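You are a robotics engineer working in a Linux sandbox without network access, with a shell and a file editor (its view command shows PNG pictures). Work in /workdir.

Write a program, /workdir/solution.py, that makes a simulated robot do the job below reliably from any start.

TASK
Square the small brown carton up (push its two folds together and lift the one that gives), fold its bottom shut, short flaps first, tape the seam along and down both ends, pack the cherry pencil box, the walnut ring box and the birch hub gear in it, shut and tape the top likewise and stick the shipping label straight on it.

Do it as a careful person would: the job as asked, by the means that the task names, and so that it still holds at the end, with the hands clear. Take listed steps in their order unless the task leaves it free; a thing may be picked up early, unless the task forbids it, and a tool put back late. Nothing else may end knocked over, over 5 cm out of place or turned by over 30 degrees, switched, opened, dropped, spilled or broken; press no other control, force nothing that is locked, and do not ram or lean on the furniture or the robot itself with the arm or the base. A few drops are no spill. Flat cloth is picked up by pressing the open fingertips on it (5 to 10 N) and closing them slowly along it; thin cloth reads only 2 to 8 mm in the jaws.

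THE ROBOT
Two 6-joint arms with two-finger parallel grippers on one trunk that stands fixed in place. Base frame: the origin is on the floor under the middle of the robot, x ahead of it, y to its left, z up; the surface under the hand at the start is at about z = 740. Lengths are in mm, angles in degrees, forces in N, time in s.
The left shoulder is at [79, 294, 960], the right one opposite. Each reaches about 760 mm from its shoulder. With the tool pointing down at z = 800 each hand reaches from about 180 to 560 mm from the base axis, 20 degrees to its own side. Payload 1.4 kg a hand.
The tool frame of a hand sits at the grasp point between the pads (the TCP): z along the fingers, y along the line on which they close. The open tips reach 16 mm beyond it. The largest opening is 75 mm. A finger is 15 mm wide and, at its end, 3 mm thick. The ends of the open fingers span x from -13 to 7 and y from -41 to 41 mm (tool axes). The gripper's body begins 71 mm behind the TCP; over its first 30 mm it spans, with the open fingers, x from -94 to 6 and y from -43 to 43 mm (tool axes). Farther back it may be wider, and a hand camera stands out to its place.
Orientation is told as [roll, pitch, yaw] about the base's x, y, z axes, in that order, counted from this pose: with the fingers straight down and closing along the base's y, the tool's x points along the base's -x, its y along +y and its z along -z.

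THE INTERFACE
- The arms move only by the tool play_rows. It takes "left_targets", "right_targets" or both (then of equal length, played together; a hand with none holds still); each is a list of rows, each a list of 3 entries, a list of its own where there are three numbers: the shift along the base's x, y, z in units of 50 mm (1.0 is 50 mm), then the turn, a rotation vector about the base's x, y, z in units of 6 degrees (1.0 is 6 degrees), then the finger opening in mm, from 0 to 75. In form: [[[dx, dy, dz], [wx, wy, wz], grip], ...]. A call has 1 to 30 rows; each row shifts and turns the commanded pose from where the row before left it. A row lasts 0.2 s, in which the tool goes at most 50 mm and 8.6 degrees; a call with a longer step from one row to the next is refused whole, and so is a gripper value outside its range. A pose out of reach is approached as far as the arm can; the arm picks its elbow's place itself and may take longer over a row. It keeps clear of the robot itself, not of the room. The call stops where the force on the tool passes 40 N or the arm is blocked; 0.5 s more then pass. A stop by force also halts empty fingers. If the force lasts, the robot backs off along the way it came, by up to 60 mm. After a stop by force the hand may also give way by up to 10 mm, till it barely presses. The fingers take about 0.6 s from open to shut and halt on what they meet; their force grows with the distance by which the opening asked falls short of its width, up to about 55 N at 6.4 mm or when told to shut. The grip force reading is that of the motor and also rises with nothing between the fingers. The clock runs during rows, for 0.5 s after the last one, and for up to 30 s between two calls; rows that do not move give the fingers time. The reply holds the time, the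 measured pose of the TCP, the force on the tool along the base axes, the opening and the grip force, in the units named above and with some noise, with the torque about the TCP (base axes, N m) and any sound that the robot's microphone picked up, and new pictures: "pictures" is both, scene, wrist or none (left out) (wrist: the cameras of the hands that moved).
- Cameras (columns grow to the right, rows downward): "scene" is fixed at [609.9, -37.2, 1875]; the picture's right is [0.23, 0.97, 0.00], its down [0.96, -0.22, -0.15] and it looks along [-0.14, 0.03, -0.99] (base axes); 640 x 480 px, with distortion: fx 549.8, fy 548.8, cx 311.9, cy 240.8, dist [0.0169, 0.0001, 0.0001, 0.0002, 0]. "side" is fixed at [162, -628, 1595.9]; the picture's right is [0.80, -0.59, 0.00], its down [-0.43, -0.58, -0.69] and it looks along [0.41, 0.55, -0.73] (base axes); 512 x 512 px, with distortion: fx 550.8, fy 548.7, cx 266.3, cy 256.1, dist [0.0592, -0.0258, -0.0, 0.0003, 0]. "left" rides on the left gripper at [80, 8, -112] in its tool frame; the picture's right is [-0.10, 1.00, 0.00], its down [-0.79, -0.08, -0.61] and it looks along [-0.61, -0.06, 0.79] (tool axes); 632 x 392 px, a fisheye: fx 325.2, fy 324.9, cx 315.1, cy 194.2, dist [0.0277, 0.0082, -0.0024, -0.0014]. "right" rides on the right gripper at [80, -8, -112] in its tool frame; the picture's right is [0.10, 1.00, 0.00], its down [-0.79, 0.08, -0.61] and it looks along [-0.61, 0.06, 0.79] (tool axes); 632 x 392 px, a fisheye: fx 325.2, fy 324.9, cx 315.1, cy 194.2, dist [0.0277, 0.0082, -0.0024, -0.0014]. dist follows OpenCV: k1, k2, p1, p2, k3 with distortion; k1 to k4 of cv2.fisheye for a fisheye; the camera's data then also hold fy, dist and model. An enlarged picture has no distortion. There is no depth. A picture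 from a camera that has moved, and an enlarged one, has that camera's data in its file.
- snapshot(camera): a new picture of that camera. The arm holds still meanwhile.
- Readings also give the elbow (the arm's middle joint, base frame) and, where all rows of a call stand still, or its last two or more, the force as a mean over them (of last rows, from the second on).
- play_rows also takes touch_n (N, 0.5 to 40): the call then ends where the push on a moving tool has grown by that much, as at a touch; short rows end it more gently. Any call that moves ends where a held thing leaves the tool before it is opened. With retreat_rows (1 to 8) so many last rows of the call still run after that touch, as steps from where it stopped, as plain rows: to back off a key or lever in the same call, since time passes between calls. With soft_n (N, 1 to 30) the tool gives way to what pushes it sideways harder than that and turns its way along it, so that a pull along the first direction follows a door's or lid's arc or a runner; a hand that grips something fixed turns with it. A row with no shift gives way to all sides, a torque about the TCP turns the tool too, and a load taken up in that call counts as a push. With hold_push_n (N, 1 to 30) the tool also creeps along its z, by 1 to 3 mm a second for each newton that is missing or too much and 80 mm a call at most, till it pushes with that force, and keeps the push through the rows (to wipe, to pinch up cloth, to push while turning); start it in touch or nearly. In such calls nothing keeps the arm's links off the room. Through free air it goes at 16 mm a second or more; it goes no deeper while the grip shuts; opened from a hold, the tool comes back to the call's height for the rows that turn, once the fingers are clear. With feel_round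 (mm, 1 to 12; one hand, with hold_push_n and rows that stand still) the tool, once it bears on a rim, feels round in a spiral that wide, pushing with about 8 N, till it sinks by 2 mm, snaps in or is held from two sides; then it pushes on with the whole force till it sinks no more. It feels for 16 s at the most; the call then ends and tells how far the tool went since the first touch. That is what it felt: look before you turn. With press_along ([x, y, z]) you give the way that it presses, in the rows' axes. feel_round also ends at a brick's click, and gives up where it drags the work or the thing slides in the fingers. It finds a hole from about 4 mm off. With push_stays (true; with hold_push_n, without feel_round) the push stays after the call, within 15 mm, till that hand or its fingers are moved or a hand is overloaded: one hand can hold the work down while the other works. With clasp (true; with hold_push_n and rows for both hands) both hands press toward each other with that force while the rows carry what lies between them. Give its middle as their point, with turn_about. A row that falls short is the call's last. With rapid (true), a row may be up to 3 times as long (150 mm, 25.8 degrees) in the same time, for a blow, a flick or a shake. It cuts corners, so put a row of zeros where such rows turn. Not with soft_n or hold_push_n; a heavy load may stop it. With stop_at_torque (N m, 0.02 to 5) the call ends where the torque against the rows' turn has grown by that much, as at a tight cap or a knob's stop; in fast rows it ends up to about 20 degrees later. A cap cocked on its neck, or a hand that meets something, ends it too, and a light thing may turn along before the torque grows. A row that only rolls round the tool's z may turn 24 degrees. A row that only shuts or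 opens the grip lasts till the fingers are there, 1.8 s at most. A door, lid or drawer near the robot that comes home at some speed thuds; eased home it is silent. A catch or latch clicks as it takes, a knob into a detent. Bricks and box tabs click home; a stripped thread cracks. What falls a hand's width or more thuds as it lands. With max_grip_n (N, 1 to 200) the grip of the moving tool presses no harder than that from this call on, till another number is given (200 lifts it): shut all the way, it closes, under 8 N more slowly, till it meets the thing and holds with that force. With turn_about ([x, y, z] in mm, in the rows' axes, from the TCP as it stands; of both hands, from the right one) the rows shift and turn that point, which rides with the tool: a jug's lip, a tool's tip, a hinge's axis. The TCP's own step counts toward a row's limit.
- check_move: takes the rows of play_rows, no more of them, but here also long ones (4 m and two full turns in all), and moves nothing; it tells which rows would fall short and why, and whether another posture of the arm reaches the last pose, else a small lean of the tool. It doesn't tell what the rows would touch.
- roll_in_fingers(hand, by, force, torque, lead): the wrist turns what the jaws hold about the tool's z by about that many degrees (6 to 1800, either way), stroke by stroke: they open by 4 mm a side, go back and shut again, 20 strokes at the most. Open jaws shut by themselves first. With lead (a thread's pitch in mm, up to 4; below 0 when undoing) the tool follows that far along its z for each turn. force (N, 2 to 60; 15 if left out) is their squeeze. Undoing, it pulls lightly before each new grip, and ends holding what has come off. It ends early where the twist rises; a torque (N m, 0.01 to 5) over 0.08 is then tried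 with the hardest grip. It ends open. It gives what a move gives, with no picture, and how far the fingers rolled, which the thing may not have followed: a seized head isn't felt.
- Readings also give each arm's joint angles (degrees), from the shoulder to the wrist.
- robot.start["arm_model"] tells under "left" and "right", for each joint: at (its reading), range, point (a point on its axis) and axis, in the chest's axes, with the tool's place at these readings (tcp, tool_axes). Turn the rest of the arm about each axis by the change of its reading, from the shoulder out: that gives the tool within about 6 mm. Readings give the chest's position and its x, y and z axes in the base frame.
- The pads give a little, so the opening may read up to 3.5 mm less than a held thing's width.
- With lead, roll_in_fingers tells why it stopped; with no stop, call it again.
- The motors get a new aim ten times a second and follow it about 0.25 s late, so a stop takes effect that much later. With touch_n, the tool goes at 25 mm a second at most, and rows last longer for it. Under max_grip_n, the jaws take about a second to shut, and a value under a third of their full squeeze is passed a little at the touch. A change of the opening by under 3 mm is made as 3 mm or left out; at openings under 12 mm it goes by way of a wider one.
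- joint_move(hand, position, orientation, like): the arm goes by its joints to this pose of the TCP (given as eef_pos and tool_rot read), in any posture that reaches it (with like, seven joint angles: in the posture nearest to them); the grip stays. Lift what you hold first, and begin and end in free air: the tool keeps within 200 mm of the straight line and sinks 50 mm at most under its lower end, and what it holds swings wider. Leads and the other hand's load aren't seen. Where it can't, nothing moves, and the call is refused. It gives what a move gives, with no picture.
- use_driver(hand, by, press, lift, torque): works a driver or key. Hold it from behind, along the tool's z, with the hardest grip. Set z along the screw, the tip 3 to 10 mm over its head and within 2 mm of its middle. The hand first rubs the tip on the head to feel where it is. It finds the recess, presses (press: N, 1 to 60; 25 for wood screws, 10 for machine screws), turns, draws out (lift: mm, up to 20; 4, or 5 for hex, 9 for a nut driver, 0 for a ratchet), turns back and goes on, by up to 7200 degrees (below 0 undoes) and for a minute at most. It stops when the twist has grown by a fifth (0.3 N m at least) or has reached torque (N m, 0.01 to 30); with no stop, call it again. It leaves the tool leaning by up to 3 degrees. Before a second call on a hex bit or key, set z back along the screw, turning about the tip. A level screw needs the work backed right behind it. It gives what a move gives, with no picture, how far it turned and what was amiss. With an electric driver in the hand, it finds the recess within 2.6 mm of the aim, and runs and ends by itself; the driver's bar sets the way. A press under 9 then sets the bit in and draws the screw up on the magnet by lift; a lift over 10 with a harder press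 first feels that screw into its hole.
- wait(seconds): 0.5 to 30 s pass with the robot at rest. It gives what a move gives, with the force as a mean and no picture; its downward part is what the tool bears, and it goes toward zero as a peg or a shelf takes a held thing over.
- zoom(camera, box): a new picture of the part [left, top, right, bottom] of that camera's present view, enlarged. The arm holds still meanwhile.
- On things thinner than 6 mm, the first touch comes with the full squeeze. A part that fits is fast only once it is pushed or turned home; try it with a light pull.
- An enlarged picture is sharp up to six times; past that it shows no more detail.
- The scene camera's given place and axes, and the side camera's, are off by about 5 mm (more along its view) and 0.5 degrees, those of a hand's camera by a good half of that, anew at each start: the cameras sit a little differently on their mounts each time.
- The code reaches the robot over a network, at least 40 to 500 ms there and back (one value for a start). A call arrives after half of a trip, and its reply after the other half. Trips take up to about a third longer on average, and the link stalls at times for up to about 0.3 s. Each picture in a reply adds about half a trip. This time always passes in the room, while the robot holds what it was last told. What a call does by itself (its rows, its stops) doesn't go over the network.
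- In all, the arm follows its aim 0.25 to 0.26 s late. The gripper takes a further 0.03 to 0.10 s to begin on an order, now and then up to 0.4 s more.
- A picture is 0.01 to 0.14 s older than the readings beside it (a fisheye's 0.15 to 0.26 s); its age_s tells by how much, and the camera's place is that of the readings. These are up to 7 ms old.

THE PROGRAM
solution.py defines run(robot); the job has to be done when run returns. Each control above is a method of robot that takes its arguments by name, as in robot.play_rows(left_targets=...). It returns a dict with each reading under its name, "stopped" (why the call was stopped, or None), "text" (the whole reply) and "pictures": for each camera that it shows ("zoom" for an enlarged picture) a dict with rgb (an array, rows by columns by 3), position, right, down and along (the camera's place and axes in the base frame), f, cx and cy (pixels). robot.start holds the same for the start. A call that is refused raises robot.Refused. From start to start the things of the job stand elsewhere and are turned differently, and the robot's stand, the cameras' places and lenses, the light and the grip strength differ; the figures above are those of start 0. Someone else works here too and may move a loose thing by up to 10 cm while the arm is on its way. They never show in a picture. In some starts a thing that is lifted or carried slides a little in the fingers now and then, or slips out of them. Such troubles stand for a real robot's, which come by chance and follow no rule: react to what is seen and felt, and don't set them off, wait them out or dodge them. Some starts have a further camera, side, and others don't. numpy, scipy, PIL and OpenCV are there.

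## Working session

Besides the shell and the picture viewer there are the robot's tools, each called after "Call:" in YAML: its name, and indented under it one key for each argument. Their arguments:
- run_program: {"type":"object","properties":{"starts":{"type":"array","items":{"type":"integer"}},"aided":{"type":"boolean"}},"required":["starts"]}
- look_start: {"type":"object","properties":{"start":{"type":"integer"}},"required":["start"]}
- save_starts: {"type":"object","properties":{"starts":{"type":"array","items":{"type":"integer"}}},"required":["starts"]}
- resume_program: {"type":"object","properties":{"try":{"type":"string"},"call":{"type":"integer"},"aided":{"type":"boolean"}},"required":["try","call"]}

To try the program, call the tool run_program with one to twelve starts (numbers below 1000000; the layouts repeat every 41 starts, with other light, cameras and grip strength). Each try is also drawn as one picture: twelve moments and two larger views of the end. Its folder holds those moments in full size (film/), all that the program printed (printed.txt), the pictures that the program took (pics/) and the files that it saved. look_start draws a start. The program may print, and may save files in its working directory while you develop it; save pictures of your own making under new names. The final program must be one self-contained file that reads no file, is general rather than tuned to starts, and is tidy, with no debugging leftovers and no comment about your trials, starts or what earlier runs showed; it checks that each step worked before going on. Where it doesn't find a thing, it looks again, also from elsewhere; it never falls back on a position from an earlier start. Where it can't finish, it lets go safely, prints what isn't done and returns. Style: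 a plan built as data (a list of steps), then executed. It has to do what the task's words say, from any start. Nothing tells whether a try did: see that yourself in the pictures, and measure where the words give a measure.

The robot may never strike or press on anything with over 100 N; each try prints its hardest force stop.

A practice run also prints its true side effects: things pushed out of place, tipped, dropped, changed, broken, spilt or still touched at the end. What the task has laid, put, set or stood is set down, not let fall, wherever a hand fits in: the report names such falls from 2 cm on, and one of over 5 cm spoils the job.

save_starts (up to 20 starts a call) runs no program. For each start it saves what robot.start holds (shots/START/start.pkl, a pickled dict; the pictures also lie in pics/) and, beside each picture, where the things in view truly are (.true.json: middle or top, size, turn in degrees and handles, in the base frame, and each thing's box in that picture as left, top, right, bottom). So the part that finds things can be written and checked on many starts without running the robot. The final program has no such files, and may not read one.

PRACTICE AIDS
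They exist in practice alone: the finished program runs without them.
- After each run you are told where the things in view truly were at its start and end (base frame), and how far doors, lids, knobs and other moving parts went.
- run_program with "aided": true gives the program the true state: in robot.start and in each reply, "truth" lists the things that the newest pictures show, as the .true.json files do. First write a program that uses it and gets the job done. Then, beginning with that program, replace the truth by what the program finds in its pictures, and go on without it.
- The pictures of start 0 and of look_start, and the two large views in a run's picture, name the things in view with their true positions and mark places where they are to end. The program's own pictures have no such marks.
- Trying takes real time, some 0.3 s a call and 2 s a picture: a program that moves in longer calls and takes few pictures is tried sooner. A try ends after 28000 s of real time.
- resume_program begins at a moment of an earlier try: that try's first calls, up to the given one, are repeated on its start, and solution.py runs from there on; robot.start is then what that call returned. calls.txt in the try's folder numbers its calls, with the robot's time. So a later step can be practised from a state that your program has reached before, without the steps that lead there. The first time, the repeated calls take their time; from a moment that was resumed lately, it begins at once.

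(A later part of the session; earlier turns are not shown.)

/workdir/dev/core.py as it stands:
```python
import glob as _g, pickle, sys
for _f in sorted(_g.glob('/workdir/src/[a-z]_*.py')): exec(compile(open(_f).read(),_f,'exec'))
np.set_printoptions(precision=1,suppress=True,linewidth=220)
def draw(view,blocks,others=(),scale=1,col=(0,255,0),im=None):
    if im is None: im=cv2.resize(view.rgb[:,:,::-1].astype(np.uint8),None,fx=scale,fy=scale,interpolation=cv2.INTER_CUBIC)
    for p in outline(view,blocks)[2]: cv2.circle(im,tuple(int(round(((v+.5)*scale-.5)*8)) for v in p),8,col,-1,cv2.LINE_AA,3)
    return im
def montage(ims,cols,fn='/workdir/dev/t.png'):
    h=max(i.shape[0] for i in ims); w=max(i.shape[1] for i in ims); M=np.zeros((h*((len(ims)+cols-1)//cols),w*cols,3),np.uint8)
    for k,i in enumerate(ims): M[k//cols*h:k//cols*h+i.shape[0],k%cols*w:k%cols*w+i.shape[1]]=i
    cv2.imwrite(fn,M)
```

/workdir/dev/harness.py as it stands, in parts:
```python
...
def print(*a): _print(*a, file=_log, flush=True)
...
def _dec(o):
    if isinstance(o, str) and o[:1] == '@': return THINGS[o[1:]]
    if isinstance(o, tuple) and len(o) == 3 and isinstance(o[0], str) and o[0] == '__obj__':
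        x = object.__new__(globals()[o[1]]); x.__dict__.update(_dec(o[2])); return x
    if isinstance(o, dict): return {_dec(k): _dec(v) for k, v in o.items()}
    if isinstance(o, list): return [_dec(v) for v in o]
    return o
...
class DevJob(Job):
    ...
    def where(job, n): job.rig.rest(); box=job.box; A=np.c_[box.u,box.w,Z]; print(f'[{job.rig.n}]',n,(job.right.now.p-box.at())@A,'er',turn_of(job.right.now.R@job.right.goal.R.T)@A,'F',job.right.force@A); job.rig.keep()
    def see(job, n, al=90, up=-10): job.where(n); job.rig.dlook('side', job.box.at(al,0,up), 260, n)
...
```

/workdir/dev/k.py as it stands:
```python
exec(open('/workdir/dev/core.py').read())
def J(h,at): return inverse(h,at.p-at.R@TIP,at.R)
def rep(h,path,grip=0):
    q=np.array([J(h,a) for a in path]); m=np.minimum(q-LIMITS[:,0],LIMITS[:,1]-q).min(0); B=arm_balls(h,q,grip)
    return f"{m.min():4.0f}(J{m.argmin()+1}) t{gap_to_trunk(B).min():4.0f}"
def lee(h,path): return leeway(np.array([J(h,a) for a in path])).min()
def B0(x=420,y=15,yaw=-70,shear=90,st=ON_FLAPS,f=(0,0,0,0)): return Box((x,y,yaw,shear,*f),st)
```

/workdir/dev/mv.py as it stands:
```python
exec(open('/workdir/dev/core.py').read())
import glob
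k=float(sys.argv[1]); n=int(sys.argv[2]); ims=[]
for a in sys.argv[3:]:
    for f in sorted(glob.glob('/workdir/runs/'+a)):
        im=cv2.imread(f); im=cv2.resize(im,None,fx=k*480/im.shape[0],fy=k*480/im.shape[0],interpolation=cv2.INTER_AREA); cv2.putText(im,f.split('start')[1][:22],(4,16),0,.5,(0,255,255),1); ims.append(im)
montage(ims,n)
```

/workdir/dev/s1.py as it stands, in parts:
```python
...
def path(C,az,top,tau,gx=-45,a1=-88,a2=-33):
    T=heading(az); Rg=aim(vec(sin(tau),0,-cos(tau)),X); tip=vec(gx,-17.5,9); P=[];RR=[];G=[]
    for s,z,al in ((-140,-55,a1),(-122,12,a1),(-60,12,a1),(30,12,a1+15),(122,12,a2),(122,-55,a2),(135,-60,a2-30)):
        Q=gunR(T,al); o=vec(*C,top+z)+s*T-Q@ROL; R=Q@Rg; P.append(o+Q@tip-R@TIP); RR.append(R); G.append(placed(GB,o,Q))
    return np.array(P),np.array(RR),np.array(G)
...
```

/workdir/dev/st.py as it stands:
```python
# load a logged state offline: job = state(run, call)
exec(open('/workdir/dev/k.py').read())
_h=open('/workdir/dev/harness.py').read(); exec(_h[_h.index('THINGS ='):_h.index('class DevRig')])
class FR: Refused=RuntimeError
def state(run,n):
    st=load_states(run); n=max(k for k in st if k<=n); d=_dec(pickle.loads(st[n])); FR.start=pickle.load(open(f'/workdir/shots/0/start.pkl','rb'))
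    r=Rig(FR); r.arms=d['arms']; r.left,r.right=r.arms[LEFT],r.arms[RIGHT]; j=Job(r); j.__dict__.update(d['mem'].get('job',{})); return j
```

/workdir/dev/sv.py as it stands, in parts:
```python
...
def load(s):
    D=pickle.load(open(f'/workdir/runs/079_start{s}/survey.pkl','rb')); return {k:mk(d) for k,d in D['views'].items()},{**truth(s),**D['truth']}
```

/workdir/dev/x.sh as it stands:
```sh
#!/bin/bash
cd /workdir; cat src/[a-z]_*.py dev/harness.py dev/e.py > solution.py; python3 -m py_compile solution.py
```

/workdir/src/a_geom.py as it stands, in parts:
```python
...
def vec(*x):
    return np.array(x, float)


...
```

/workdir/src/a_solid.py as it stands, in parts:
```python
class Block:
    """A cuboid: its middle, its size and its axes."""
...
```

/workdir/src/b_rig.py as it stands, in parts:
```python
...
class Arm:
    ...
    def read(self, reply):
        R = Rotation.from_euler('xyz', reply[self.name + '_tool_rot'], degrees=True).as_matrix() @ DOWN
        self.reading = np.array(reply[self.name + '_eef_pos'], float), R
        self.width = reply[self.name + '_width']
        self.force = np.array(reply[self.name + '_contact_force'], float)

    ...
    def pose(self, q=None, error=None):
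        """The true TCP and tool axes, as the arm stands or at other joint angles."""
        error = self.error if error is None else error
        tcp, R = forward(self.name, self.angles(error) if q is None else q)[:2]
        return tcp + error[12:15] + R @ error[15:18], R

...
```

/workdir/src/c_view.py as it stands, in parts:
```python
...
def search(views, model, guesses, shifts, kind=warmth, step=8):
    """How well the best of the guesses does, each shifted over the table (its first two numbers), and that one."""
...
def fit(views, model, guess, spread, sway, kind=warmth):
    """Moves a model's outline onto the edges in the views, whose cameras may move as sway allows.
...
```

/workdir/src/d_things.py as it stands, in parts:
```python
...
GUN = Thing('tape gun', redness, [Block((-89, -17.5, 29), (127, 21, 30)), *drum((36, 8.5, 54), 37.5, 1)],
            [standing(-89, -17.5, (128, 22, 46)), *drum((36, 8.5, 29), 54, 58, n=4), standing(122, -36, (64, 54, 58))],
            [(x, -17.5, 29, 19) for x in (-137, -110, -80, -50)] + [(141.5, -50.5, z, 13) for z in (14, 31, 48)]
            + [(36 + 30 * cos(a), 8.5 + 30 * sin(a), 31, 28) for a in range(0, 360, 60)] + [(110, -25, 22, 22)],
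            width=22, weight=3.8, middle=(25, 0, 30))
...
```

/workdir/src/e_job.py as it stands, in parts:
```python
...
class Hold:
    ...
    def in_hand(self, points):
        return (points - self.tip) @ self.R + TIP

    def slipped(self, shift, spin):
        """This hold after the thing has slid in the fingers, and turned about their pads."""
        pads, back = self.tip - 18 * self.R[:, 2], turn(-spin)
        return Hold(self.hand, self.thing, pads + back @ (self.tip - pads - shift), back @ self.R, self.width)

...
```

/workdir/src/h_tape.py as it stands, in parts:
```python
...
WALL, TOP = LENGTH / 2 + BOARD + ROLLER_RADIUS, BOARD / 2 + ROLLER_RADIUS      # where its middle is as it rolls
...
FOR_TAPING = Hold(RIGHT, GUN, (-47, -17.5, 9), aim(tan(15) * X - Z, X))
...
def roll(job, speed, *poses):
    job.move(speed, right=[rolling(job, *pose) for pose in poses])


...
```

View /workdir/dev/t.png

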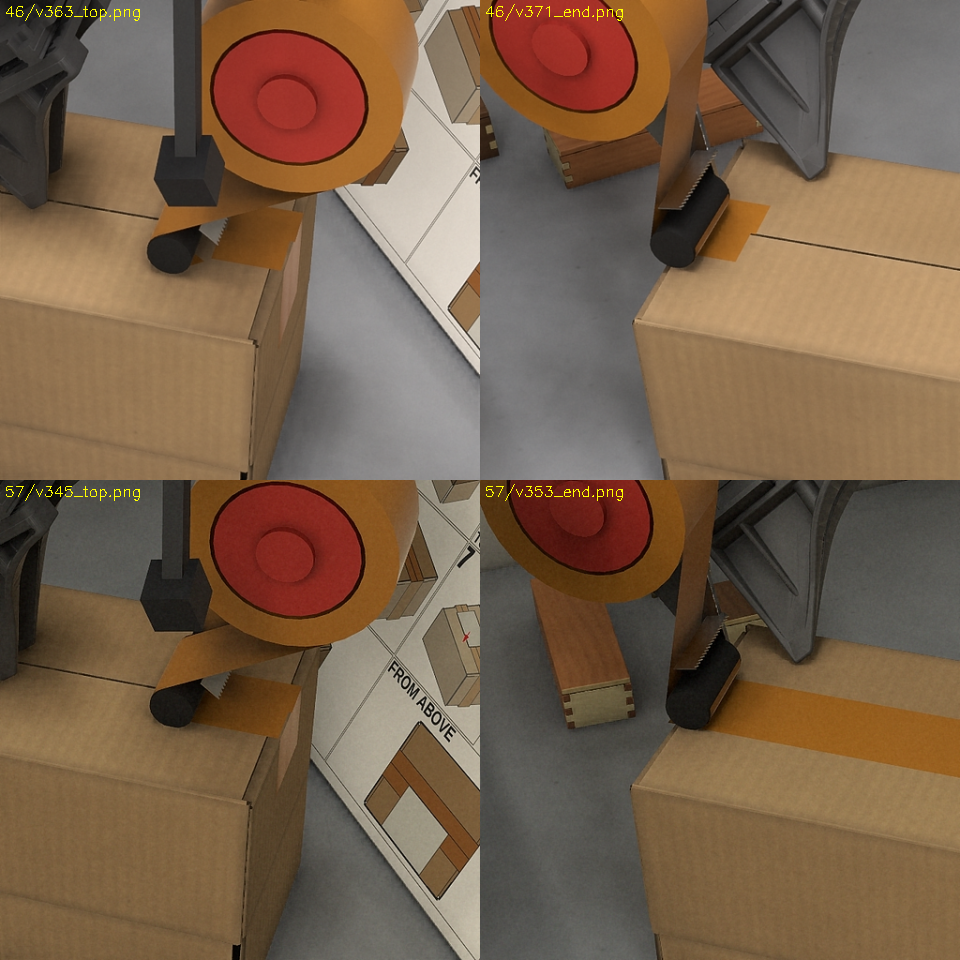

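```bash
cd /workdir; cat > dev/e.py <<'E'
def exp(robot):
    job = DevJob(robot, ('100_start46', 367)); job.rig.verbose = True
    job.where('begin'); job.rig.heard.clear()
    for k in range(1, 5):
        t = k / 8
        roll(job, 10, (45 - 75 * t, TOP, 25 * t, (-9 + 2 * t) * Z)); job.see(f'row{k}', 55, 0); print(job.rig.heard); job.rig.heard.clear()
    for a in (20, 30, 40, 50):
        roll(job, 10, (a, TOP, 12.5, -8 * Z)); job.see(f'back{a}', 40, 0); print(job.rig.heard); job.rig.heard.clear()
E
bash dev/x.sh
```

```text
(no output)
```

Call:
resume_program:
  try: "100_start46"
  call: 367
  aided: true

```text
start 46: the program ran to its end; ended at 609 s after 24 calls; force stops 0; side effects: order carton back bottom is still touched; order gun is still touched; picture: runs/101_start46/film.png
truly, at the start (base frame, mm): cherry pencil box middle [311.0, 231.0, 757.0], turned 133.0 degrees; small brown carton inside top [359.0, -48.0, 818.0], turned -82.0 degrees; walnut ring box middle [244.0, 106.0, 760.0], turned 24.0 degrees; birch hub gear middle [506.0, 179.0, 754.0], turned -45.0 degrees; shipping label middle [509.0, -378.0, 815.0], turned -66.0 degrees; small brown carton front bottom flap middle [315.0, -54.0, 742.0], turned to 0.0 degrees (shut 90.0, open 0.0); small brown carton back bottom flap middle [336.0, -203.0, 751.0], turned to 0.0 degrees (shut 90.0, open 0.0); small brown carton left bottom flap middle [314.0, -19.0, 748.0], turned to 0.0 degrees (shut 90.0, open 0.0); small brown carton back wall middle [424.0, -190.0, 751.0], turned to 178.0 degrees (shut 90.0, open 0.0); small brown carton left wall middle [398.0, -7.0, 748.0], turned to 2.0 degrees (shut 90.0, open 0.0); small brown carton right bottom flap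 middle [345.0, -237.0, 744.0], turned to -0.0 degrees (shut 90.0, open 0.0); small brown carton right wall middle [429.0, -225.0, 744.0], turned to 2.0 degrees (shut 90.0, open 0.0); small brown carton front top flap middle [491.0, -29.0, 742.0], turned to 0.0 degrees (shut 90.0, open 0.0); small brown carton left top flap middle [482.0, 5.0, 748.0], turned to 0.0 degrees (shut 90.0, open 0.0); small brown carton back top flap middle [512.0, -177.0, 751.0], turned to 0.0 degrees (shut 90.0, open 0.0); small brown carton right top flap middle [513.0, -212.0, 744.0], turned to -0.0 degrees (shut 90.0, open 0.0)
truly, at the end (base frame, mm): small brown carton middle [387.0, -117.0, 866.0], turned -41.0 degrees; cherry pencil box middle [418.0, 319.0, 757.0], turned 180.0 degrees; small brown carton inside top [437.0, -60.0, 911.0], turned -41.0 degrees; walnut ring box middle [285.0, 382.0, 760.0], turned 0.0 degrees; birch hub gear middle [417.0, 422.0, 754.0], turned -59.0 degrees; shipping label middle [509.0, -378.0, 815.0], turned -66.0 degrees; small brown carton left bottom flap middle [383.0, -12.0, 913.0], turned to 90.1 degrees (shut 90.0, open 0.0); small brown carton back bottom flap middle [465.0, -32.0, 917.0], turned to 90.3 degrees (shut 90.0, open 0.0); red tape gun middle [478.0, -104.0, 1079.0], turned -53.0 degrees; small brown carton back wall middle [490.0, -4.0, 866.0], turned to 91.1 degrees (shut 90.0, open 0.0); small brown carton left wall middle [355.0, 13.0, 866.0], turned to 88.9 degrees (shut 90.0, open 0.0); small brown carton front bottom flap middle [412.0, -89.0, 917.0], turned to 90.3 degrees (shut 90.0, open 0.0); small brown carton right bottom flap middle [494.0, -109.0, 913.0], turned to 90.0 degrees (shut 90.0, open 0.0); small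 brown carton left top flap middle [354.0, 14.0, 781.0], turned to -1.1 degrees (shut 90.0, open 0.0); small brown carton back top flap middle [490.0, -4.0, 778.0], turned to 1.2 degrees (shut 90.0, open 0.0); small brown carton right wall middle [523.0, -134.0, 866.0], turned to 88.9 degrees (shut 90.0, open 0.0)
truly, parts that move: small brown carton front bottom flap turns from 90 (shut) to 0 (open) degrees: 0 at the start, -7.8 to 90.3 on the way, 90.3 at the end; small brown carton back bottom flap turns from 90 (shut) to 0 (open) degrees: 0 at the start, -24.9 to 90.3 on the way, 90.3 at the end; small brown carton left bottom flap turns from 90 (shut) to 0 (open) degrees: 0 at the start, -6.1 to 164.8 on the way, 90.1 at the end; small brown carton back wall turns from 90 (shut) to 0 (open) degrees: 178 at the start, 45 to 178 on the way, 91.1 at the end; small brown carton left wall turns from 90 (shut) to 0 (open) degrees: 2 at the start, 2 to 135 on the way, 88.9 at the end; small brown carton right bottom flap turns from 90 (shut) to 0 (open) degrees: -0 at the start, -5.6 to 103.6 on the way, 90 at the end; small brown carton right wall turns from 90 (shut) to 0 (open) degrees: 2 at the start, 2 to 135 on the way, 88.9 at the end; small brown carton front top flap turns from 90 (shut) to 0 (open) degrees: 0 at the start, -0.1 to 3 on the way, 1.4 at the end
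```

```bash
cd /workdir; cat runs/101_start46/log.txt | cut -c1-200; ls runs/101_start46 | grep png
```

```text
[367] begin [55.4 -5.2 15.8] er [-0.1 -1.7 -1] F [2.5 2.3 1.8]
[369] row1 [35.1 -3.3 15.9] er [-0.3 0 -0.2] F [2.1 4 5]
set()
[372] row2 [27.3 -3.9 16] er [-0.3 -0.1 0.2] F [1.9 3.3 5.1]
set()
[375] row3 [16.5 -4.5 16.2] er [-0.1 -0.2 0.6] F [2.4 2.1 4.1]
set()
[378] row4 [6.6 -3.2 16.5] er [-0.3 -0.2 0.7] F [2 2.4 5.1]
set()
[381] back20 [11.7 -3.7 15.7] er [-0.1 0.6 1.2] F [-1.4 -2.1 -0.9]
set()
[384] back30 [22 -5.1 15.6] er [-0.1 0.8 0.8] F [-2.4 -2.5 0.7]
set()
[387] back40 [31.1 -4.4 15.4] er [0.1 1.1 0.6] F [-2.9 -1.7 1]
set()
[390] back50 [42.1 -2.6 15.3] er [0.1 1 0.8] F [-2.9 -3.3 -0.7]
set()
film.png
v370_row1.png
v373_row2.png
v376_row3.png
v379_row4.png
v382_back20.png
v385_back30.png
v388_back40.png
v391_back50.png
```

```bash
cd /workdir; python3 dev/mv.py 0.7 4 '101_start46/v3*.png'
```

```text
(no output)
```

View /workdir/dev/t.png

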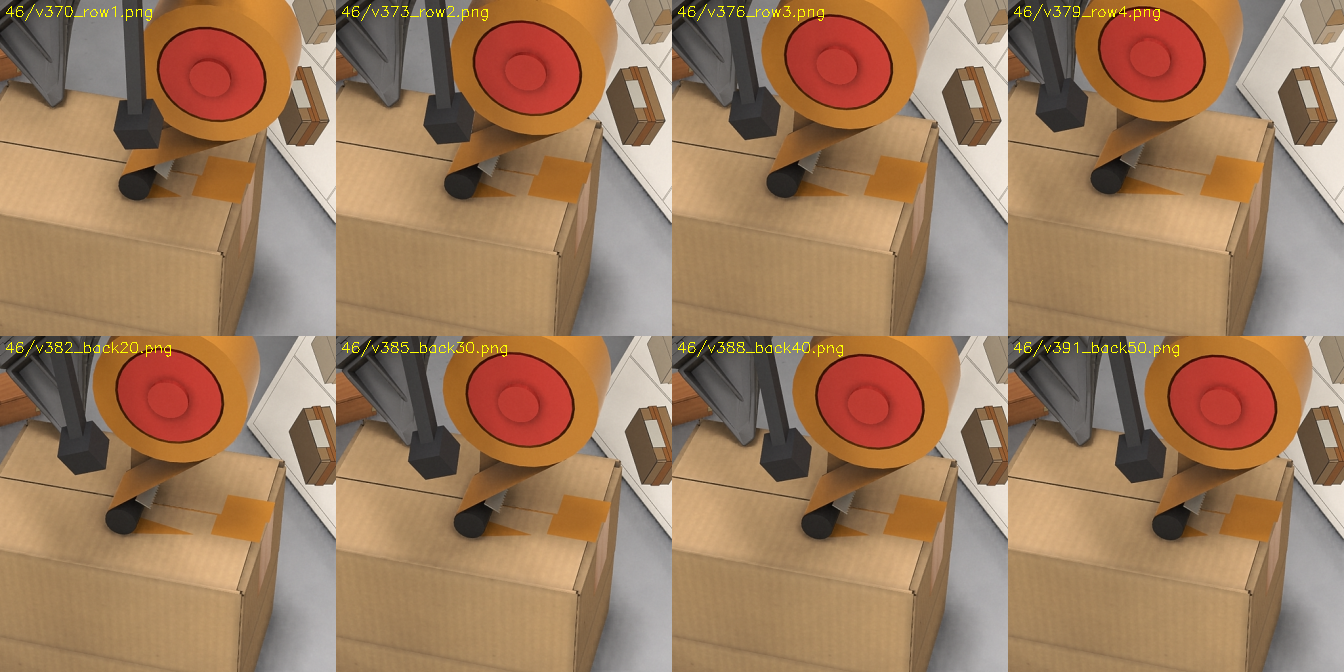

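```bash
cd /workdir; cat > dev/tmp.py <<'E'
import pickle,glob,re,numpy as np
import sys
for d in sorted(glob.glob('runs/100_start*'))+['runs/101_start46']:
    L=open(d+'/log.txt').read()
    out=d[5:]+' '
    for f in sorted(glob.glob(d+'/v*.pkl')):
        m=re.search(r'v(\d+)_(wall|top|end|left|down|row\d|back\d+)\.pkl',f)
        if not m: continue
        t=pickle.load(open(f,'rb'))['truth']
        if isinstance(t,dict): t=t['things']
        g=[x for x in t if 'tape gun' in x['name']]
        out+=f" {m[2][:1]}:{g[0]['tilt'] if g else '?'}"
        if m[2]=='down': out+=' |'
    print(out)
    print('      ',' '.join(re.findall(r'gun in hand (\[.*?\])',L)[1::2]), re.findall(r'beyond (\d)',L))
print(g)
E
python3 dev/tmp.py; grep -h -E "heard|== .* (11|19) " runs/100_start{45,57,58}/log.txt | tr '\n' ' ' | sed 's/>> //g; s/heard: //g; s/  */ /g' | cut -c1-1800
```

```text
100_start45  w:90 t:91 e:90 l:91 d:91 | w:90 t:90 e:90 l:90 d:90 |
       [-0.3 3.2 1.2 1.1] [1.2 3.5 1.4 1.7] ['0', '0', '0', '0', '0', '0']
100_start46  w:87 t:87 e:88 l:90 w:87 t:88 e:87 l:89 w:89 t:88 e:88
       [0.1 1.9 0 3.7] [-0.5 2.6 0.2 4] [-1 2.6 0.7 2.3] ['0', '0', '0', '0', '5', '0', '0', '0', '5']
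100_start49  w:88 t:89 e:89 l:90 d:90 |
       [-0.3 1.2 1 1.9] ['0', '0', '0']
100_start57  w:92 t:91 e:90 l:92 d:93 | w:89 t:89 e:89 l:90 d:90 |
       [2.7 0.3 1.2 3.5] [0.5 0.7 1.1 1.7] ['0', '0', '0', '0', '0', '0']
100_start58  w:87 t:87 e:88 l:89 d:89 | w:91 t:92 e:91 l:91 d:91 |
       [-3.5 -0.2 0.2 2.8] [1.8 0 0.3 4.2] ['0', '0', '0', '0', '0', '0']
100_start60  w:91 t:91 e:90 l:91 d:92 | w:89 t:90 e:89 l:91 d:91 |
       [2.4 1.6 0 -0.6] [-0.5 1 0.3 0.7] ['0', '0', '0', '0', '0', '0']
100_start64  w:92 t:92 e:90 l:92 d:91 | w:88 t:88 e:88 l:89 d:89 |
       [2.4 1.7 -0.4 5.1] [-1.5 2.5 -0.6 2.7] ['0', '0', '0', '0', '0', '0']
100_start65 
        []
100_start70  w:89 t:91 e:89 l:90 d:90 |
       [0.8 0.6 0.8 0.9] ['0', '0', '0']
100_start72  w:93 t:93 e:92 l:93 d:93 | w:88 t:89 e:89 l:90 d:90 |
       [5.8 1.3 0.2 3.4] [-0.1 1.3 0.4 2.7] ['0', '0', '0', '0', '0', '0']
100_start78  w:87 t:88 e:88 l:90 d:89 | w:87 t:88 e:88 l:89 d:90 |
       [-1.1 2 -0.3 3.3] [-1 1.7 -0 3.5] ['0', '0', '0', '0', '0', '0']
100_start79  w:89 t:90 e:90 l:90 d:91 | w:87 t:88 e:88 l:88 d:89 |
       [1.3 -1 0.4 4.7] [-1.8 -1.2 -0.5 3.4] ['0', '0', '0', '0', '0', '0']
101_start46  r:87 r:87 r:87 r:87 b:87 b:87 b:87 b:87
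        []
[{'name': 'red tape gun', 'centre': [478.0, -104.0, 1079.0], 'size': [307.0, 125.0, 58.0], 'yaw': -53.0, 'tilt': 87, 'foot_top_z': [915.0, 1244.0], 'handles': [[453.0, -78.0, 1167.0]]}]
 [327] ['rip'] [329] ['rip'] == [331] 11 tape the bottom's seam along and down both ends t=None [335] ['rip'] [337] ['rip'] [345] ['rip, rip, rip'] [351] ['rip'] [355] ['rip'] [358] ['snap'] [650] ['rip'] [652] ['rip'] == [654] 19 tape the top's seam along and down both ends t=None [658] ['rip'] [660] ['rip'] [668] ['rip, rip, rip'] [674] ['rip'] [678] ['rip'] [681] ['snap, rip, snap, rip, snap'] [333] ['rip'] [335] ['rip'] == [337] 11 tape the bottom's seam along and down both ends t=None [341] ['rip'] [343] ['rip'] [351] ['rip, rip, rip'] [357] ['rip'] [361] ['rip'] [364] ['snap'] [651] ['rip'] [653] ['rip'] == [655] 19 tape the top's seam along and down both ends t=None [659] ['rip'] [661] ['rip'] [669] ['rip, rip, rip'] [675] ['rip'] [679] ['rip'] [682] ['snap, rip, snap, rip, snap'] [334] ['rip'] [336] ['rip'] == [338] 11 tape the bottom's seam along and down both ends t=None [342] ['rip'] [344] ['rip'] [352] ['rip, rip, rip'] [358] ['rip'] [362] ['rip'] [365] ['snap'] [652] ['rip'] [654] ['rip'] == [656] 19 tape the top's seam along and down both ends t=None [660] ['rip'] [662] ['rip'] [670] ['rip, rip, rip'] [676] ['rip'] [680] ['rip'] [683] ['snap, rip, snap, rip, snap'] 
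```

```bash
cd /workdir; cat > dev/gt.py <<'E'
import pickle,glob,re,numpy as np,os
np.set_printoptions(precision=2,suppress=True,linewidth=200)
rows=[]
for d in sorted(glob.glob('runs/09[2-9]_start*')+glob.glob('runs/1[0-9][0-9]_start*')):
    if not os.path.exists(d+'/log.txt'): continue
    L=open(d+'/log.txt').read()
    G=[(int(n),np.array(v.split(),float),int(a),int(b)) for n,v,a,b in re.findall(r'\[(\d+)\] gun in hand \[(.*?)\] (\d+) (\d+)',L)]
    for f in sorted(glob.glob(d+'/v*_wall.pkl')):
        n=int(re.search(r'v(\d+)_wall',f)[1]); g=[x for x in G if x[0]<n][-2:]
        if len(g)<2: continue
        T=[]
        for ff in (f,*[x for x in sorted(glob.glob(d+'/v*_top.pkl')+glob.glob(d+'/v*_end.pkl')) if n<int(re.search(r'/v(\d+)_',x)[1])<n+24]):
            t=pickle.load(open(ff,'rb'))['truth'] or []
            if isinstance(t,dict): t=t['things']
            T+=[x['tilt'] for x in t if 'tape gun' in x['name']]
        if len(T)<3: continue
        rows.append((d[5:],g[0][0],g[1][0],g[0][1],g[1][1],T,g[0][2:],g[1][2:]))
pickle.dump(rows,open('dev/gt.pkl','wb'))
for r in rows: print(r[0],r[1],r[2],r[3],r[4],r[5],r[6],r[7])
y=np.array([np.mean(r[5])-90 for r in rows]); B=np.array([r[3] for r in rows]); A=np.array([r[4] for r in rows])
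print(len(y),y.mean(),y.std())
for name,X in (('all',np.c_[B,A]),('ax',A[:,:1]),('bx',B[:,:1]),('dx',(A-B)[:,:1]),('ax,bx',np.c_[A[:,0],B[:,0]]),('x,t',np.c_[A[:,0],B[:,0],A[:,3],B[:,3]])):
    X=np.c_[X,np.ones(len(y))]; c=np.linalg.lstsq(X,y,rcond=None)[0]; print(name,c,(y-X@c).std().round(2))
E
python3 dev/gt.py
```

```text
094_start50 366 370 [0.6 2.1 1.2 0. ] [1.6 1.9 1.2 4.4] [92, 93, 90] (57, 40) (55, 45)
097_start44 355 359 [ 0.2 -1.1 -0.1  0. ] [-2.5 -0.8 -0.   2.4] [87, 89, 89] (60, 43) (58, 47)
097_start44 699 703 [-1.1 -0.9  0.4  0. ] [-2.8 -0.5  0.5  1.4] [89, 90, 89] (60, 42) (59, 43)
097_start46 339 343 [ 1.7  2.4 -0.1  0. ] [-0.2  2.2 -0.1  3.9] [87, 88, 88] (57, 39) (57, 46)
097_start46 673 677 [2.6 3.2 0.5 0. ] [0.7 3.1 0.5 3.1] [88, 89, 88] (58, 37) (59, 42)
097_start51 322 326 [ 1.4 -0.3  1.4 -0. ] [ 1.  -0.1  1.5 -0.1] [91, 92, 91] (58, 40) (57, 40)
097_start51 693 697 [2.9 0.6 0.3 0. ] [4.9 0.5 0.3 3.9] [89, 90, 90] (56, 32) (51, 37)
097_start55 293 297 [ 0.4  1.9  1.4 -0. ] [-0.6  2.3  1.4 -0.7] [91, 92, 91] (57, 38) (57, 38)
097_start55 625 629 [2.1 1.7 1.2 0. ] [-0.1  2.   1.4  1.8] [88, 90, 89] (58, 40) (57, 45)
097_start58 346 351 [-0.5  0.5 -0.   0. ] [-2.2  0.5  0.   2. ] [88, 89, 89] (59, 42) (59, 49)
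097_start61 275 280 [-1.2  0.6  1.2 -0. ] [-1.   1.1  1.2 -2.6] [92, 94, 93] (59, 39) (63, 43)
097_start61 604 608 [0.3 0.3 0.4 0. ] [ 1.1  0.7  0.5 -3. ] [93, 94, 92] (58, 38) (58, 41)
097_start64 420 424 [ 0.9  1.6 -0.1  0. ] [ 1.   1.8 -0.   4.1] [89, 90, 88] (57, 40) (54, 50)
097_start69 314 318 [ 0.6 -0.5  0.7  0. ] [ 1.1 -0.2  0.8 -2.5] [92, 94, 91] (59, 38) (58, 40)
097_start69 636 641 [ 1.  -0.4  1.2 -0. ] [ 1.6 -0.1  1.2 -2.3] [93, 93, 91] (59, 39) (58, 40)
097_start72 280 284 [0.9 1.3 0.3 0. ] [-0.9  1.3  0.4  2.7] [88, 88, 89] (59, 43) (58, 48)
097_start72 602 606 [1.3 1.6 0.3 0. ] [-0.3  1.5  0.4  2.9] [87, 88, 88] (57, 40) (59, 48)
097_start77 269 273 [ 0.2  0.6  1.5 -0. ] [ 0.9  0.9  1.6 -3.1] [93, 95, 92] (58, 40) (55, 40)
097_start77 669 673 [1.7 0.6 1.2 0. ] [ 1.9  0.9  1.3 -1.8] [92, 93, 91] (57, 38) (57, 41)
097_start79 379 383 [ 0.4 -0.2  0.7  0. ] [-0.8 -0.4  0.7  2.1] [89, 89, 89] (58, 39) (58, 40)
100_start45 313 318 [0.4 3.4 1.1 0. ] [-0.3  3.2  1.2  1.1] [90, 91, 90] (61, 41) (60, 43)
100_start45 637 641 [2.2 3.7 1.4 0. ] [1.2 3.5 1.4 1.7] [90, 90, 90] (60, 38) (59, 36)
100_start46 338 342 [ 2.2  2.  -0.   0. ] [0.1 1.9 0.  3.7] [87, 87, 88] (57, 39) (57, 46)
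100_start46 530 534 [0.2 2.7 0.7 0. ] [-1.   2.6  0.7  2.3] [89, 88, 88] (58, 39) (57, 39)
100_start49 272 276 [2.1 1.4 0.9 0. ] [-0.3  1.2  1.   1.9] [88, 89, 89] (57, 44) (56, 46)
100_start57 320 324 [ 0.5  0.5  1.3 -0. ] [2.7 0.3 1.2 3.5] [92, 91, 90] (58, 39) (56, 50)
100_start57 637 642 [2.1 0.4 1.  0. ] [0.5 0.7 1.1 1.7] [89, 89, 89] (58, 43) (57, 48)
100_start58 321 325 [-1.7  0.   0.1  0. ] [-3.5 -0.2  0.2  2.8] [87, 87, 88] (57, 40) (60, 49)
100_start58 642 646 [1.  0.4 0.4 0. ] [1.8 0.  0.3 4.2] [91, 92, 91] (59, 43) (55, 44)
100_start60 301 305 [2.2 1.6 0.  0. ] [ 2.4  1.6  0.  -0.6] [91, 91, 90] (57, 35) (57, 37)
100_start60 636 641 [0.1 1.  0.2 0. ] [-0.5  1.   0.3  0.7] [89, 90, 89] (58, 38) (57, 38)
100_start64 295 299 [ 0.6  1.8 -0.3  0. ] [ 2.4  1.7 -0.4  5.1] [92, 92, 90] (59, 41) (53, 45)
100_start64 624 628 [-0.1  2.3 -0.8  0. ] [-1.5  2.5 -0.6  2.7] [88, 88, 88] (58, 40) (59, 49)
100_start70 291 295 [1.3 0.6 0.7 0. ] [0.8 0.6 0.8 0.9] [89, 91, 89] (57, 39) (57, 39)
100_start72 286 290 [0.5 1.8 0.3 0. ] [5.8 1.3 0.2 3.4] [93, 93, 92] (58, 40) (50, 41)
100_start72 598 602 [1.4 1.4 0.3 0. ] [-0.1  1.3  0.4  2.7] [88, 89, 89] (57, 41) (59, 48)
100_start78 281 285 [ 0.5  2.3 -0.3  0. ] [-1.1  2.  -0.3  3.3] [87, 88, 88] (59, 42) (59, 47)
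100_start78 601 605 [ 0.9  1.9 -0.   0. ] [-1.   1.7 -0.   3.5] [87, 88, 88] (59, 42) (58, 48)
100_start79 325 329 [ 1.  -0.6  0.4  0. ] [ 1.3 -1.   0.4  4.7] [89, 90, 90] (59, 42) (54, 41)
100_start79 663 667 [ 0.1 -0.9 -0.5  0. ] [-1.8 -1.2 -0.5  3.4] [87, 88, 88] (59, 41) (61, 49)
40 -0.20833333333333356 1.788369058357051
all [-0.79 -1.17  3.65  0.    0.72  1.16 -2.96 -0.29  0.53] 0.54
ax [ 0.55 -0.38] 1.47
bx [-0.18 -0.05] 1.78
dx [0.84 0.25] 1.2
ax,bx [ 0.84 -1.    0.38] 1.19
x,t [ 0.79 -0.79 -0.45  0.    1.02] 0.67
```

```bash
cd /workdir; cat > dev/gt2.py <<'E'
exec(open('/workdir/dev/st.py').read())
np.set_printoptions(precision=2,suppress=True,linewidth=200)
rows=pickle.load(open('/workdir/dev/gt.pkl','rb'))
def load(run,n):
    d=_dec(pickle.load(open(f'/workdir/runs/{run}/g{n:03d}.pkl','rb'))); v=object.__new__(View); v.__dict__.update(d['view']); v.rgb=v.rgb.astype(np.float32); return v,d['arms'][RIGHT]
def meas(v,arm,guess,spread):
    tcp,R=arm.pose()
    def model(numbers):
        hold = FOR_TAPING.slipped(numbers[:3], numbers[3] * Y)
        return [Block(tcp + R @ hold.in_hand(block.c), 2 * block.half, R @ hold.R.T @ block.axes) for block in GUN.shape]
    s,_,c=fit([v],model,guess,spread,np.zeros((6,0)),GUN.kind); return guess+spread*s,c[0]
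D=[(load(r[0],r[1]),load(r[0],r[2])) for r in rows]
y=np.array([np.mean(r[5])-90 for r in rows]); t0=np.array([r[4][3]-r[3][3] for r in rows]); true=y+t0
print('true slip',true)
B=[meas(*a,np.zeros(4),vec(4,3,3,.3))[0] for a,b in D]
for sp in ((3,.5,.7,5),(1,.5,.3,5),(.5,.5,.2,5),(.3,.3,.1,5),(.01,.01,.01,5),(.01,1,.01,5)):
    M=[meas(*b,bb,vec(*sp)) for (a,b),bb in zip(D,B)]; S=np.array([m[0]-bb for m,bb in zip(M,B)]); e=true-S[:,3]
    c=np.polyfit(S[:,3],true,1)
    print(sp,'mean %.2f std %.2f max %.1f'%(e.mean(),e.std(),np.abs(e-e.mean()).max()),'lin',c,(true-np.polyval(c,S[:,3])).std().round(2),'minfrac',min(m[1][1]/m[1][0] for m in M).round(2))
print(e)
E
python3 dev/gt2.py
```

```text
true slip [ 6.07  0.73  0.73  1.57  1.43  1.23  3.57  0.63  0.8   0.67  0.4   0.    3.1  -0.17  0.03  1.03  0.57  0.23  0.2   1.1   1.43  1.7   1.03  0.63  0.57  4.5   0.7   0.13  5.53  0.07  0.03  6.43  0.7
  0.57  6.07  1.37  0.97  1.17  4.37  1.07]
(3, 0.5, 0.7, 5) mean -0.20 std 1.78 max 3.5 lin [0.52 0.66] 1.41 minfrac 0.61
(1, 0.5, 0.3, 5) mean 0.85 std 1.33 max 4.9 lin [0.66 1.09] 1.11 minfrac 0.19
(0.5, 0.5, 0.2, 5) mean 1.04 std 1.50 max 4.7 lin [0.58 1.26] 1.0 minfrac 0.19
(0.3, 0.3, 0.1, 5) mean 1.05 std 1.71 max 5.1 lin [0.52 1.3 ] 1.01 minfrac 0.15
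(0.01, 0.01, 0.01, 5) mean 1.05 std 1.81 max 5.4 lin [0.5  1.31] 1.0 minfrac 0.14
(0.01, 1, 0.01, 5) mean 1.03 std 1.65 max 5.4 lin [0.54 1.28] 0.97 minfrac 0.24
[ 0.08  2.87  1.92  1.37  2.08  2.02 -4.39  2.5   2.2   1.43  2.12  1.52 -1.19  1.54  1.19  1.41  0.42  2.12  1.34  1.18  1.54  1.91  1.48  0.43  3.28 -2.43  1.63  0.53  0.13  0.32  0.4  -3.01  0.39
  0.61  5.44  1.57  0.77  1.52 -0.41  1.17]
```

```bash
cd /workdir; python3 dev/mv.py 1 2 '100_start46/g338.png' '100_start46/g342.png' '100_start72/g286.png' '100_start72/g290.png' '097_start77/g269.png' '097_start77/g273.png'; sed -n 1,36p src/d_things.py
```

```text
# ----------------------------------------------------------------------------- the other things

class Thing:
    """Something that lies on the table at a place (x, y, yaw). All else is given in its own axes: the blocks
    whose outline shows in a kind of image, the blocks and balls that cover it, and how wide it is in the jaws."""

    def __init__(self, name, kind, shape, bulk=None, balls=None, width=0, weight=0, middle=(0, 0, 0), period=360, sketch=None):
        self.name, self.kind, self.shape, self.bulk, self.balls = name, kind, shape, bulk or shape, np.array(balls)
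        self.width, self.weight, self.middle, self.period = width, weight, vec(*middle), period
        self.sketch = sketch or shape
        self.span = 2 * max(norm(block.c[:2]) + norm(block.half[:2]) for block in self.shape)

    def model(self, place):
        return set_down(self.shape, *place)

    def rough(self, place):
        return set_down(self.sketch, *place)

    def blocks(self, place):
        return set_down(self.bulk, *place)

    def cover(self, place):
        return laid(self.balls, place)


def laid(balls, places):
    places = np.asarray(places, float)
    return placed(balls, places * LEVEL + TABLE * Z, turn(places[..., 2:] * Z))


def standing(x, y, size):
    return Block((x, y, size[2] / 2), size)


GUN = Thing('tape gun', redness, [Block((-89, -17.5, 29), (127, 21, 30)), *drum((36, 8.5, 54), 37.5, 1)],
```

View /workdir/dev/t.png

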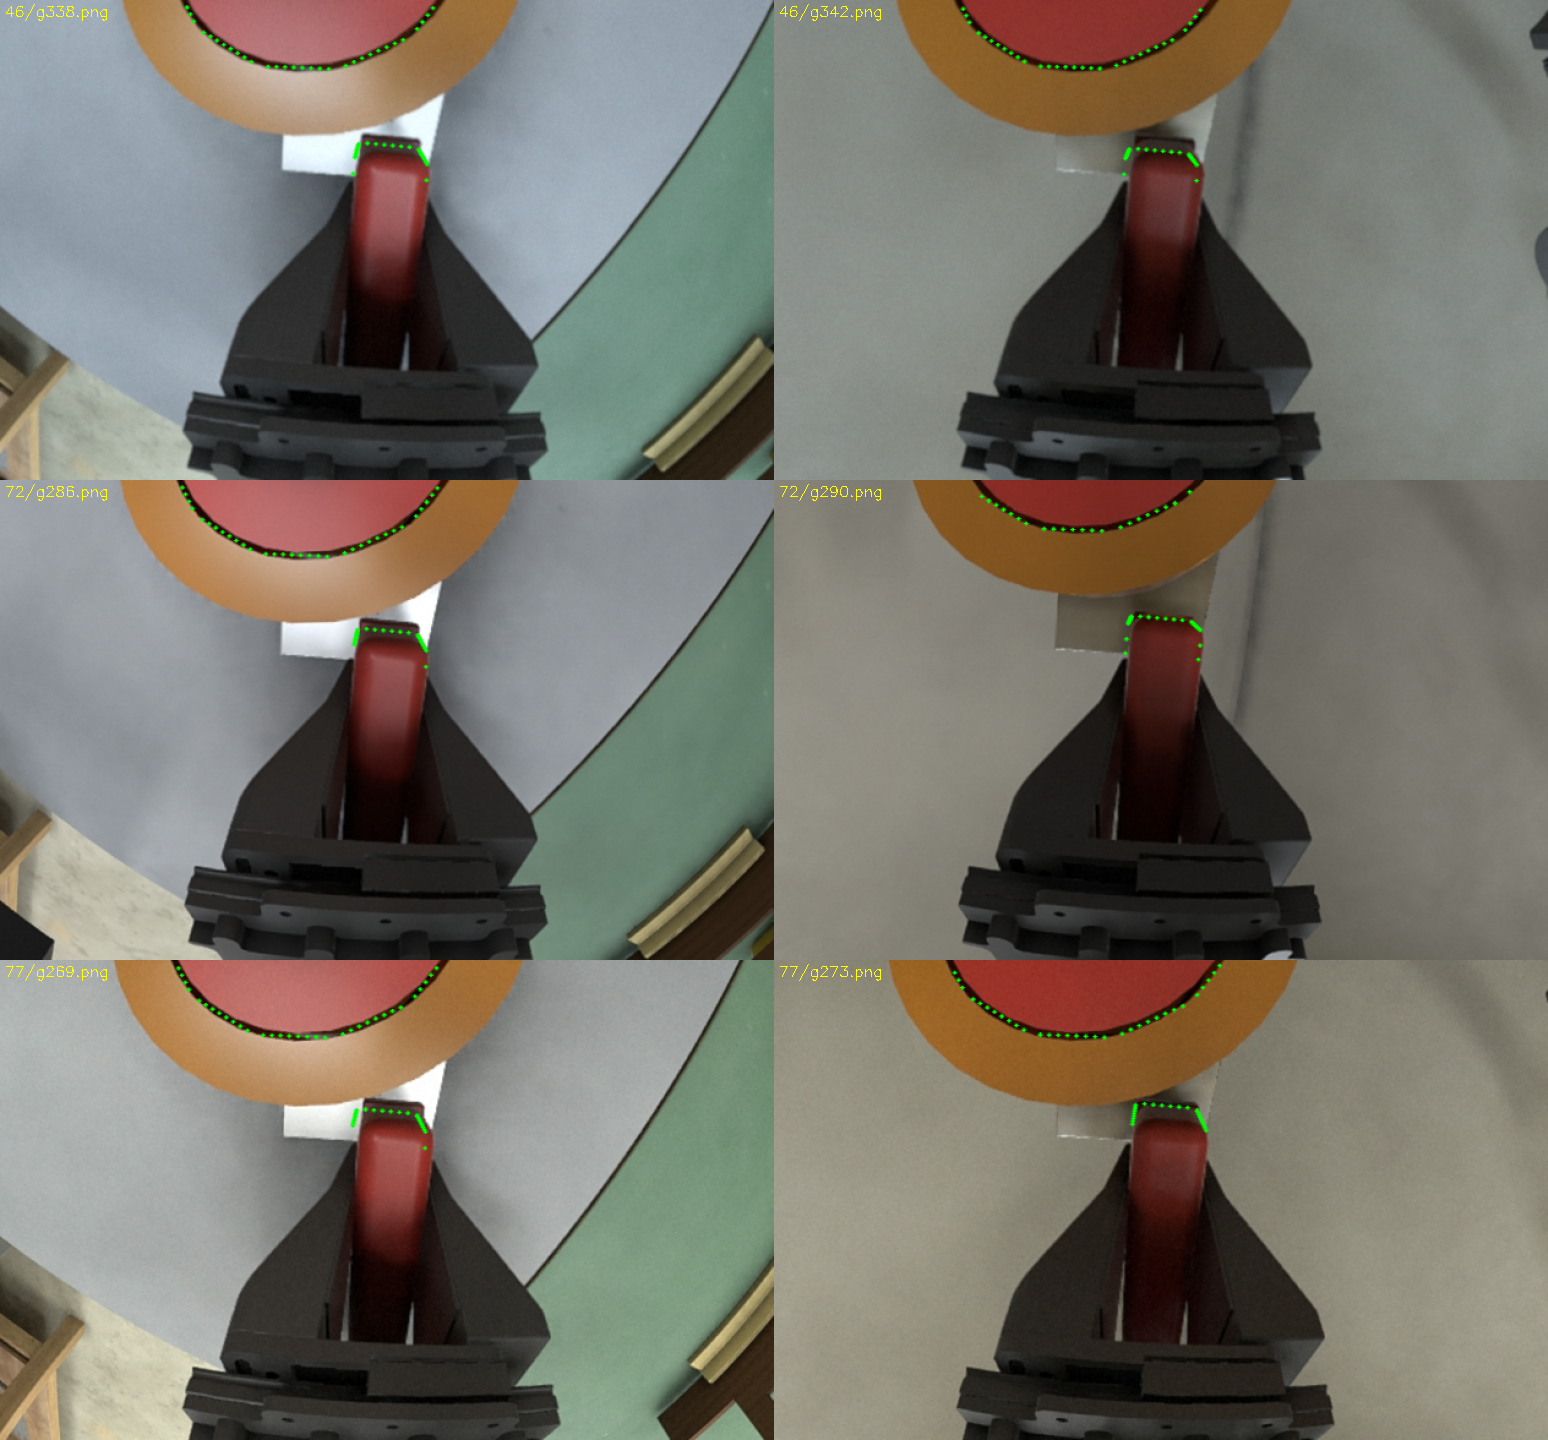

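```bash
cd /workdir; cat > dev/gt2.py <<'E'
exec(open('/workdir/dev/st.py').read())
np.set_printoptions(precision=1,suppress=True,linewidth=250)
rows=pickle.load(open('/workdir/dev/gt.pkl','rb'))
def load(run,n):
    d=_dec(pickle.load(open(f'/workdir/runs/{run}/g{n:03d}.pkl','rb'))); v=object.__new__(View); v.__dict__.update(d['view']); v.rgb=v.rgb.astype(np.float32); return v,d['arms'][RIGHT]
def meas(v,arm,guess,spread,shape,c=0):
    tcp,R=arm.pose()
    def model(numbers):
        hold = FOR_TAPING.slipped(numbers[:3]+c*numbers[3]*X, numbers[3] * Y)
        return [Block(tcp + R @ hold.in_hand(block.c), 2 * block.half, R @ hold.R.T @ block.axes) for block in shape]
    s,_,cn=fit([v],model,guess,spread,np.zeros((6,0)),GUN.kind); return guess+spread*s,cn[0]
D=[(load(r[0],r[1]),load(r[0],r[2])) for r in rows]
y=np.array([np.mean(r[5])-90 for r in rows]); t0=np.array([r[4][3]-r[3][3] for r in rows]); true=y+t0
print('true',true)
for nm,shape in (('all',GUN.shape),('disc',GUN.shape[1:])):
  B=[meas(*a,np.zeros(4),vec(4,3,3,.3),shape)[0] for a,b in D]
  for c,sp in ((0,(3,.5,.7,5)),(0.57,(.3,.5,.1,5)),(0.57,(.01,.5,.01,5)),(0.4,(.01,.5,.01,5)),(0.57,(1,.5,.3,5))):
    M=[meas(*b,bb,vec(*sp),shape,c) for (a,b),bb in zip(D,B)]; S=np.array([m[0]-bb for m,bb in zip(M,B)]); e=true-S[:,3]
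    k=np.polyfit(S[:,3],true,1)
    print(nm,c,sp,'mean %.2f std %.2f max %.1f'%(e.mean(),e.std(),np.abs(e-e.mean()).max()),'lin %.2f %.2f'%tuple(k),(true-np.polyval(k,S[:,3])).std().round(2),'minfrac',min(m[1][1]/m[1][0] for m in M).round(2),min(m[1][1] for m in M))
    if sp[0]==.01 and c==.57: print(S[:,3]); print(e)
E
python3 dev/gt2.py
```

```text
true [ 6.1  0.7  0.7  1.6  1.4  1.2  3.6  0.6  0.8  0.7  0.4  0.   3.1 -0.2  0.   1.   0.6  0.2  0.2  1.1  1.4  1.7  1.   0.6  0.6  4.5  0.7  0.1  5.5  0.1  0.   6.4  0.7  0.6  6.1  1.4  1.   1.2  4.4  1.1]
all 0 (3, 0.5, 0.7, 5) mean -0.20 std 1.78 max 3.5 lin 0.52 0.66 1.41 minfrac 0.61 36
all 0.57 (0.3, 0.5, 0.1, 5) mean 1.24 std 0.80 max 2.2 lin 0.94 1.26 0.79 minfrac 0.58 34
all 0.57 (0.01, 0.5, 0.01, 5) mean 1.25 std 0.81 max 2.3 lin 0.93 1.27 0.8 minfrac 0.58 34
[ 2.8 -1.1 -0.7  0.1 -0.3 -0.4  3.7 -1.2 -0.9 -0.4 -1.4 -1.2  2.  -1.  -0.7 -0.2  0.  -1.2 -0.7  0.  -0.  -0.1 -0.3  0.1 -1.4  3.7 -0.6 -0.2  2.2 -0.1 -0.2  3.8  0.1 -0.   7.1 -0.2  0.  -0.2  2.3 -0.1]
[ 3.2  1.8  1.4  1.5  1.7  1.6 -0.1  1.8  1.7  1.1  1.8  1.2  1.1  0.8  0.7  1.3  0.5  1.4  0.9  1.1  1.5  1.8  1.3  0.5  2.   0.8  1.3  0.3  3.3  0.2  0.2  2.7  0.6  0.6 -1.   1.5  0.9  1.4  2.1  1.2]
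all 0.4 (0.01, 0.5, 0.01, 5) mean 1.15 std 0.94 max 3.7 lin 0.77 1.25 0.8 minfrac 0.58 30
all 0.57 (1, 0.5, 0.3, 5) mean 1.10 std 0.71 max 1.7 lin 0.96 1.11 0.71 minfrac 0.58 34
disc 0 (3, 0.5, 0.7, 5) mean 0.60 std 1.44 max 2.6 lin 0.60 0.99 1.03 minfrac 0.97 24
disc 0.57 (0.3, 0.5, 0.1, 5) mean 1.31 std 0.79 max 2.1 lin 0.96 1.32 0.78 minfrac 0.85 24
disc 0.57 (0.01, 0.5, 0.01, 5) mean 1.31 std 0.79 max 2.1 lin 0.95 1.32 0.79 minfrac 0.85 24
[ 2.8 -1.1 -0.6 -0.1 -0.3 -0.4  3.6 -1.2 -0.9 -0.5 -1.3 -1.2  1.9 -1.  -0.7 -0.3 -0.1 -1.2 -0.7 -0.  -0.1 -0.2 -0.4  0.  -1.6  3.6 -0.7 -0.3  2.1 -0.2 -0.2  3.9  0.1 -0.1  6.7 -0.3 -0.1 -0.4  2.1 -0.2]
[ 3.3  1.9  1.4  1.6  1.8  1.7 -0.   1.8  1.7  1.2  1.7  1.2  1.2  0.8  0.7  1.4  0.7  1.4  0.9  1.1  1.5  1.9  1.4  0.6  2.1  0.9  1.4  0.4  3.4  0.2  0.2  2.6  0.6  0.6 -0.7  1.7  1.1  1.6  2.2  1.3]
disc 0.4 (0.01, 0.5, 0.01, 5) mean 1.24 std 0.90 max 3.5 lin 0.79 1.31 0.79 minfrac 0.88 24
disc 0.57 (1, 0.5, 0.3, 5) mean 1.27 std 0.76 max 2.0 lin 0.97 1.28 0.76 minfrac 0.86 24
```

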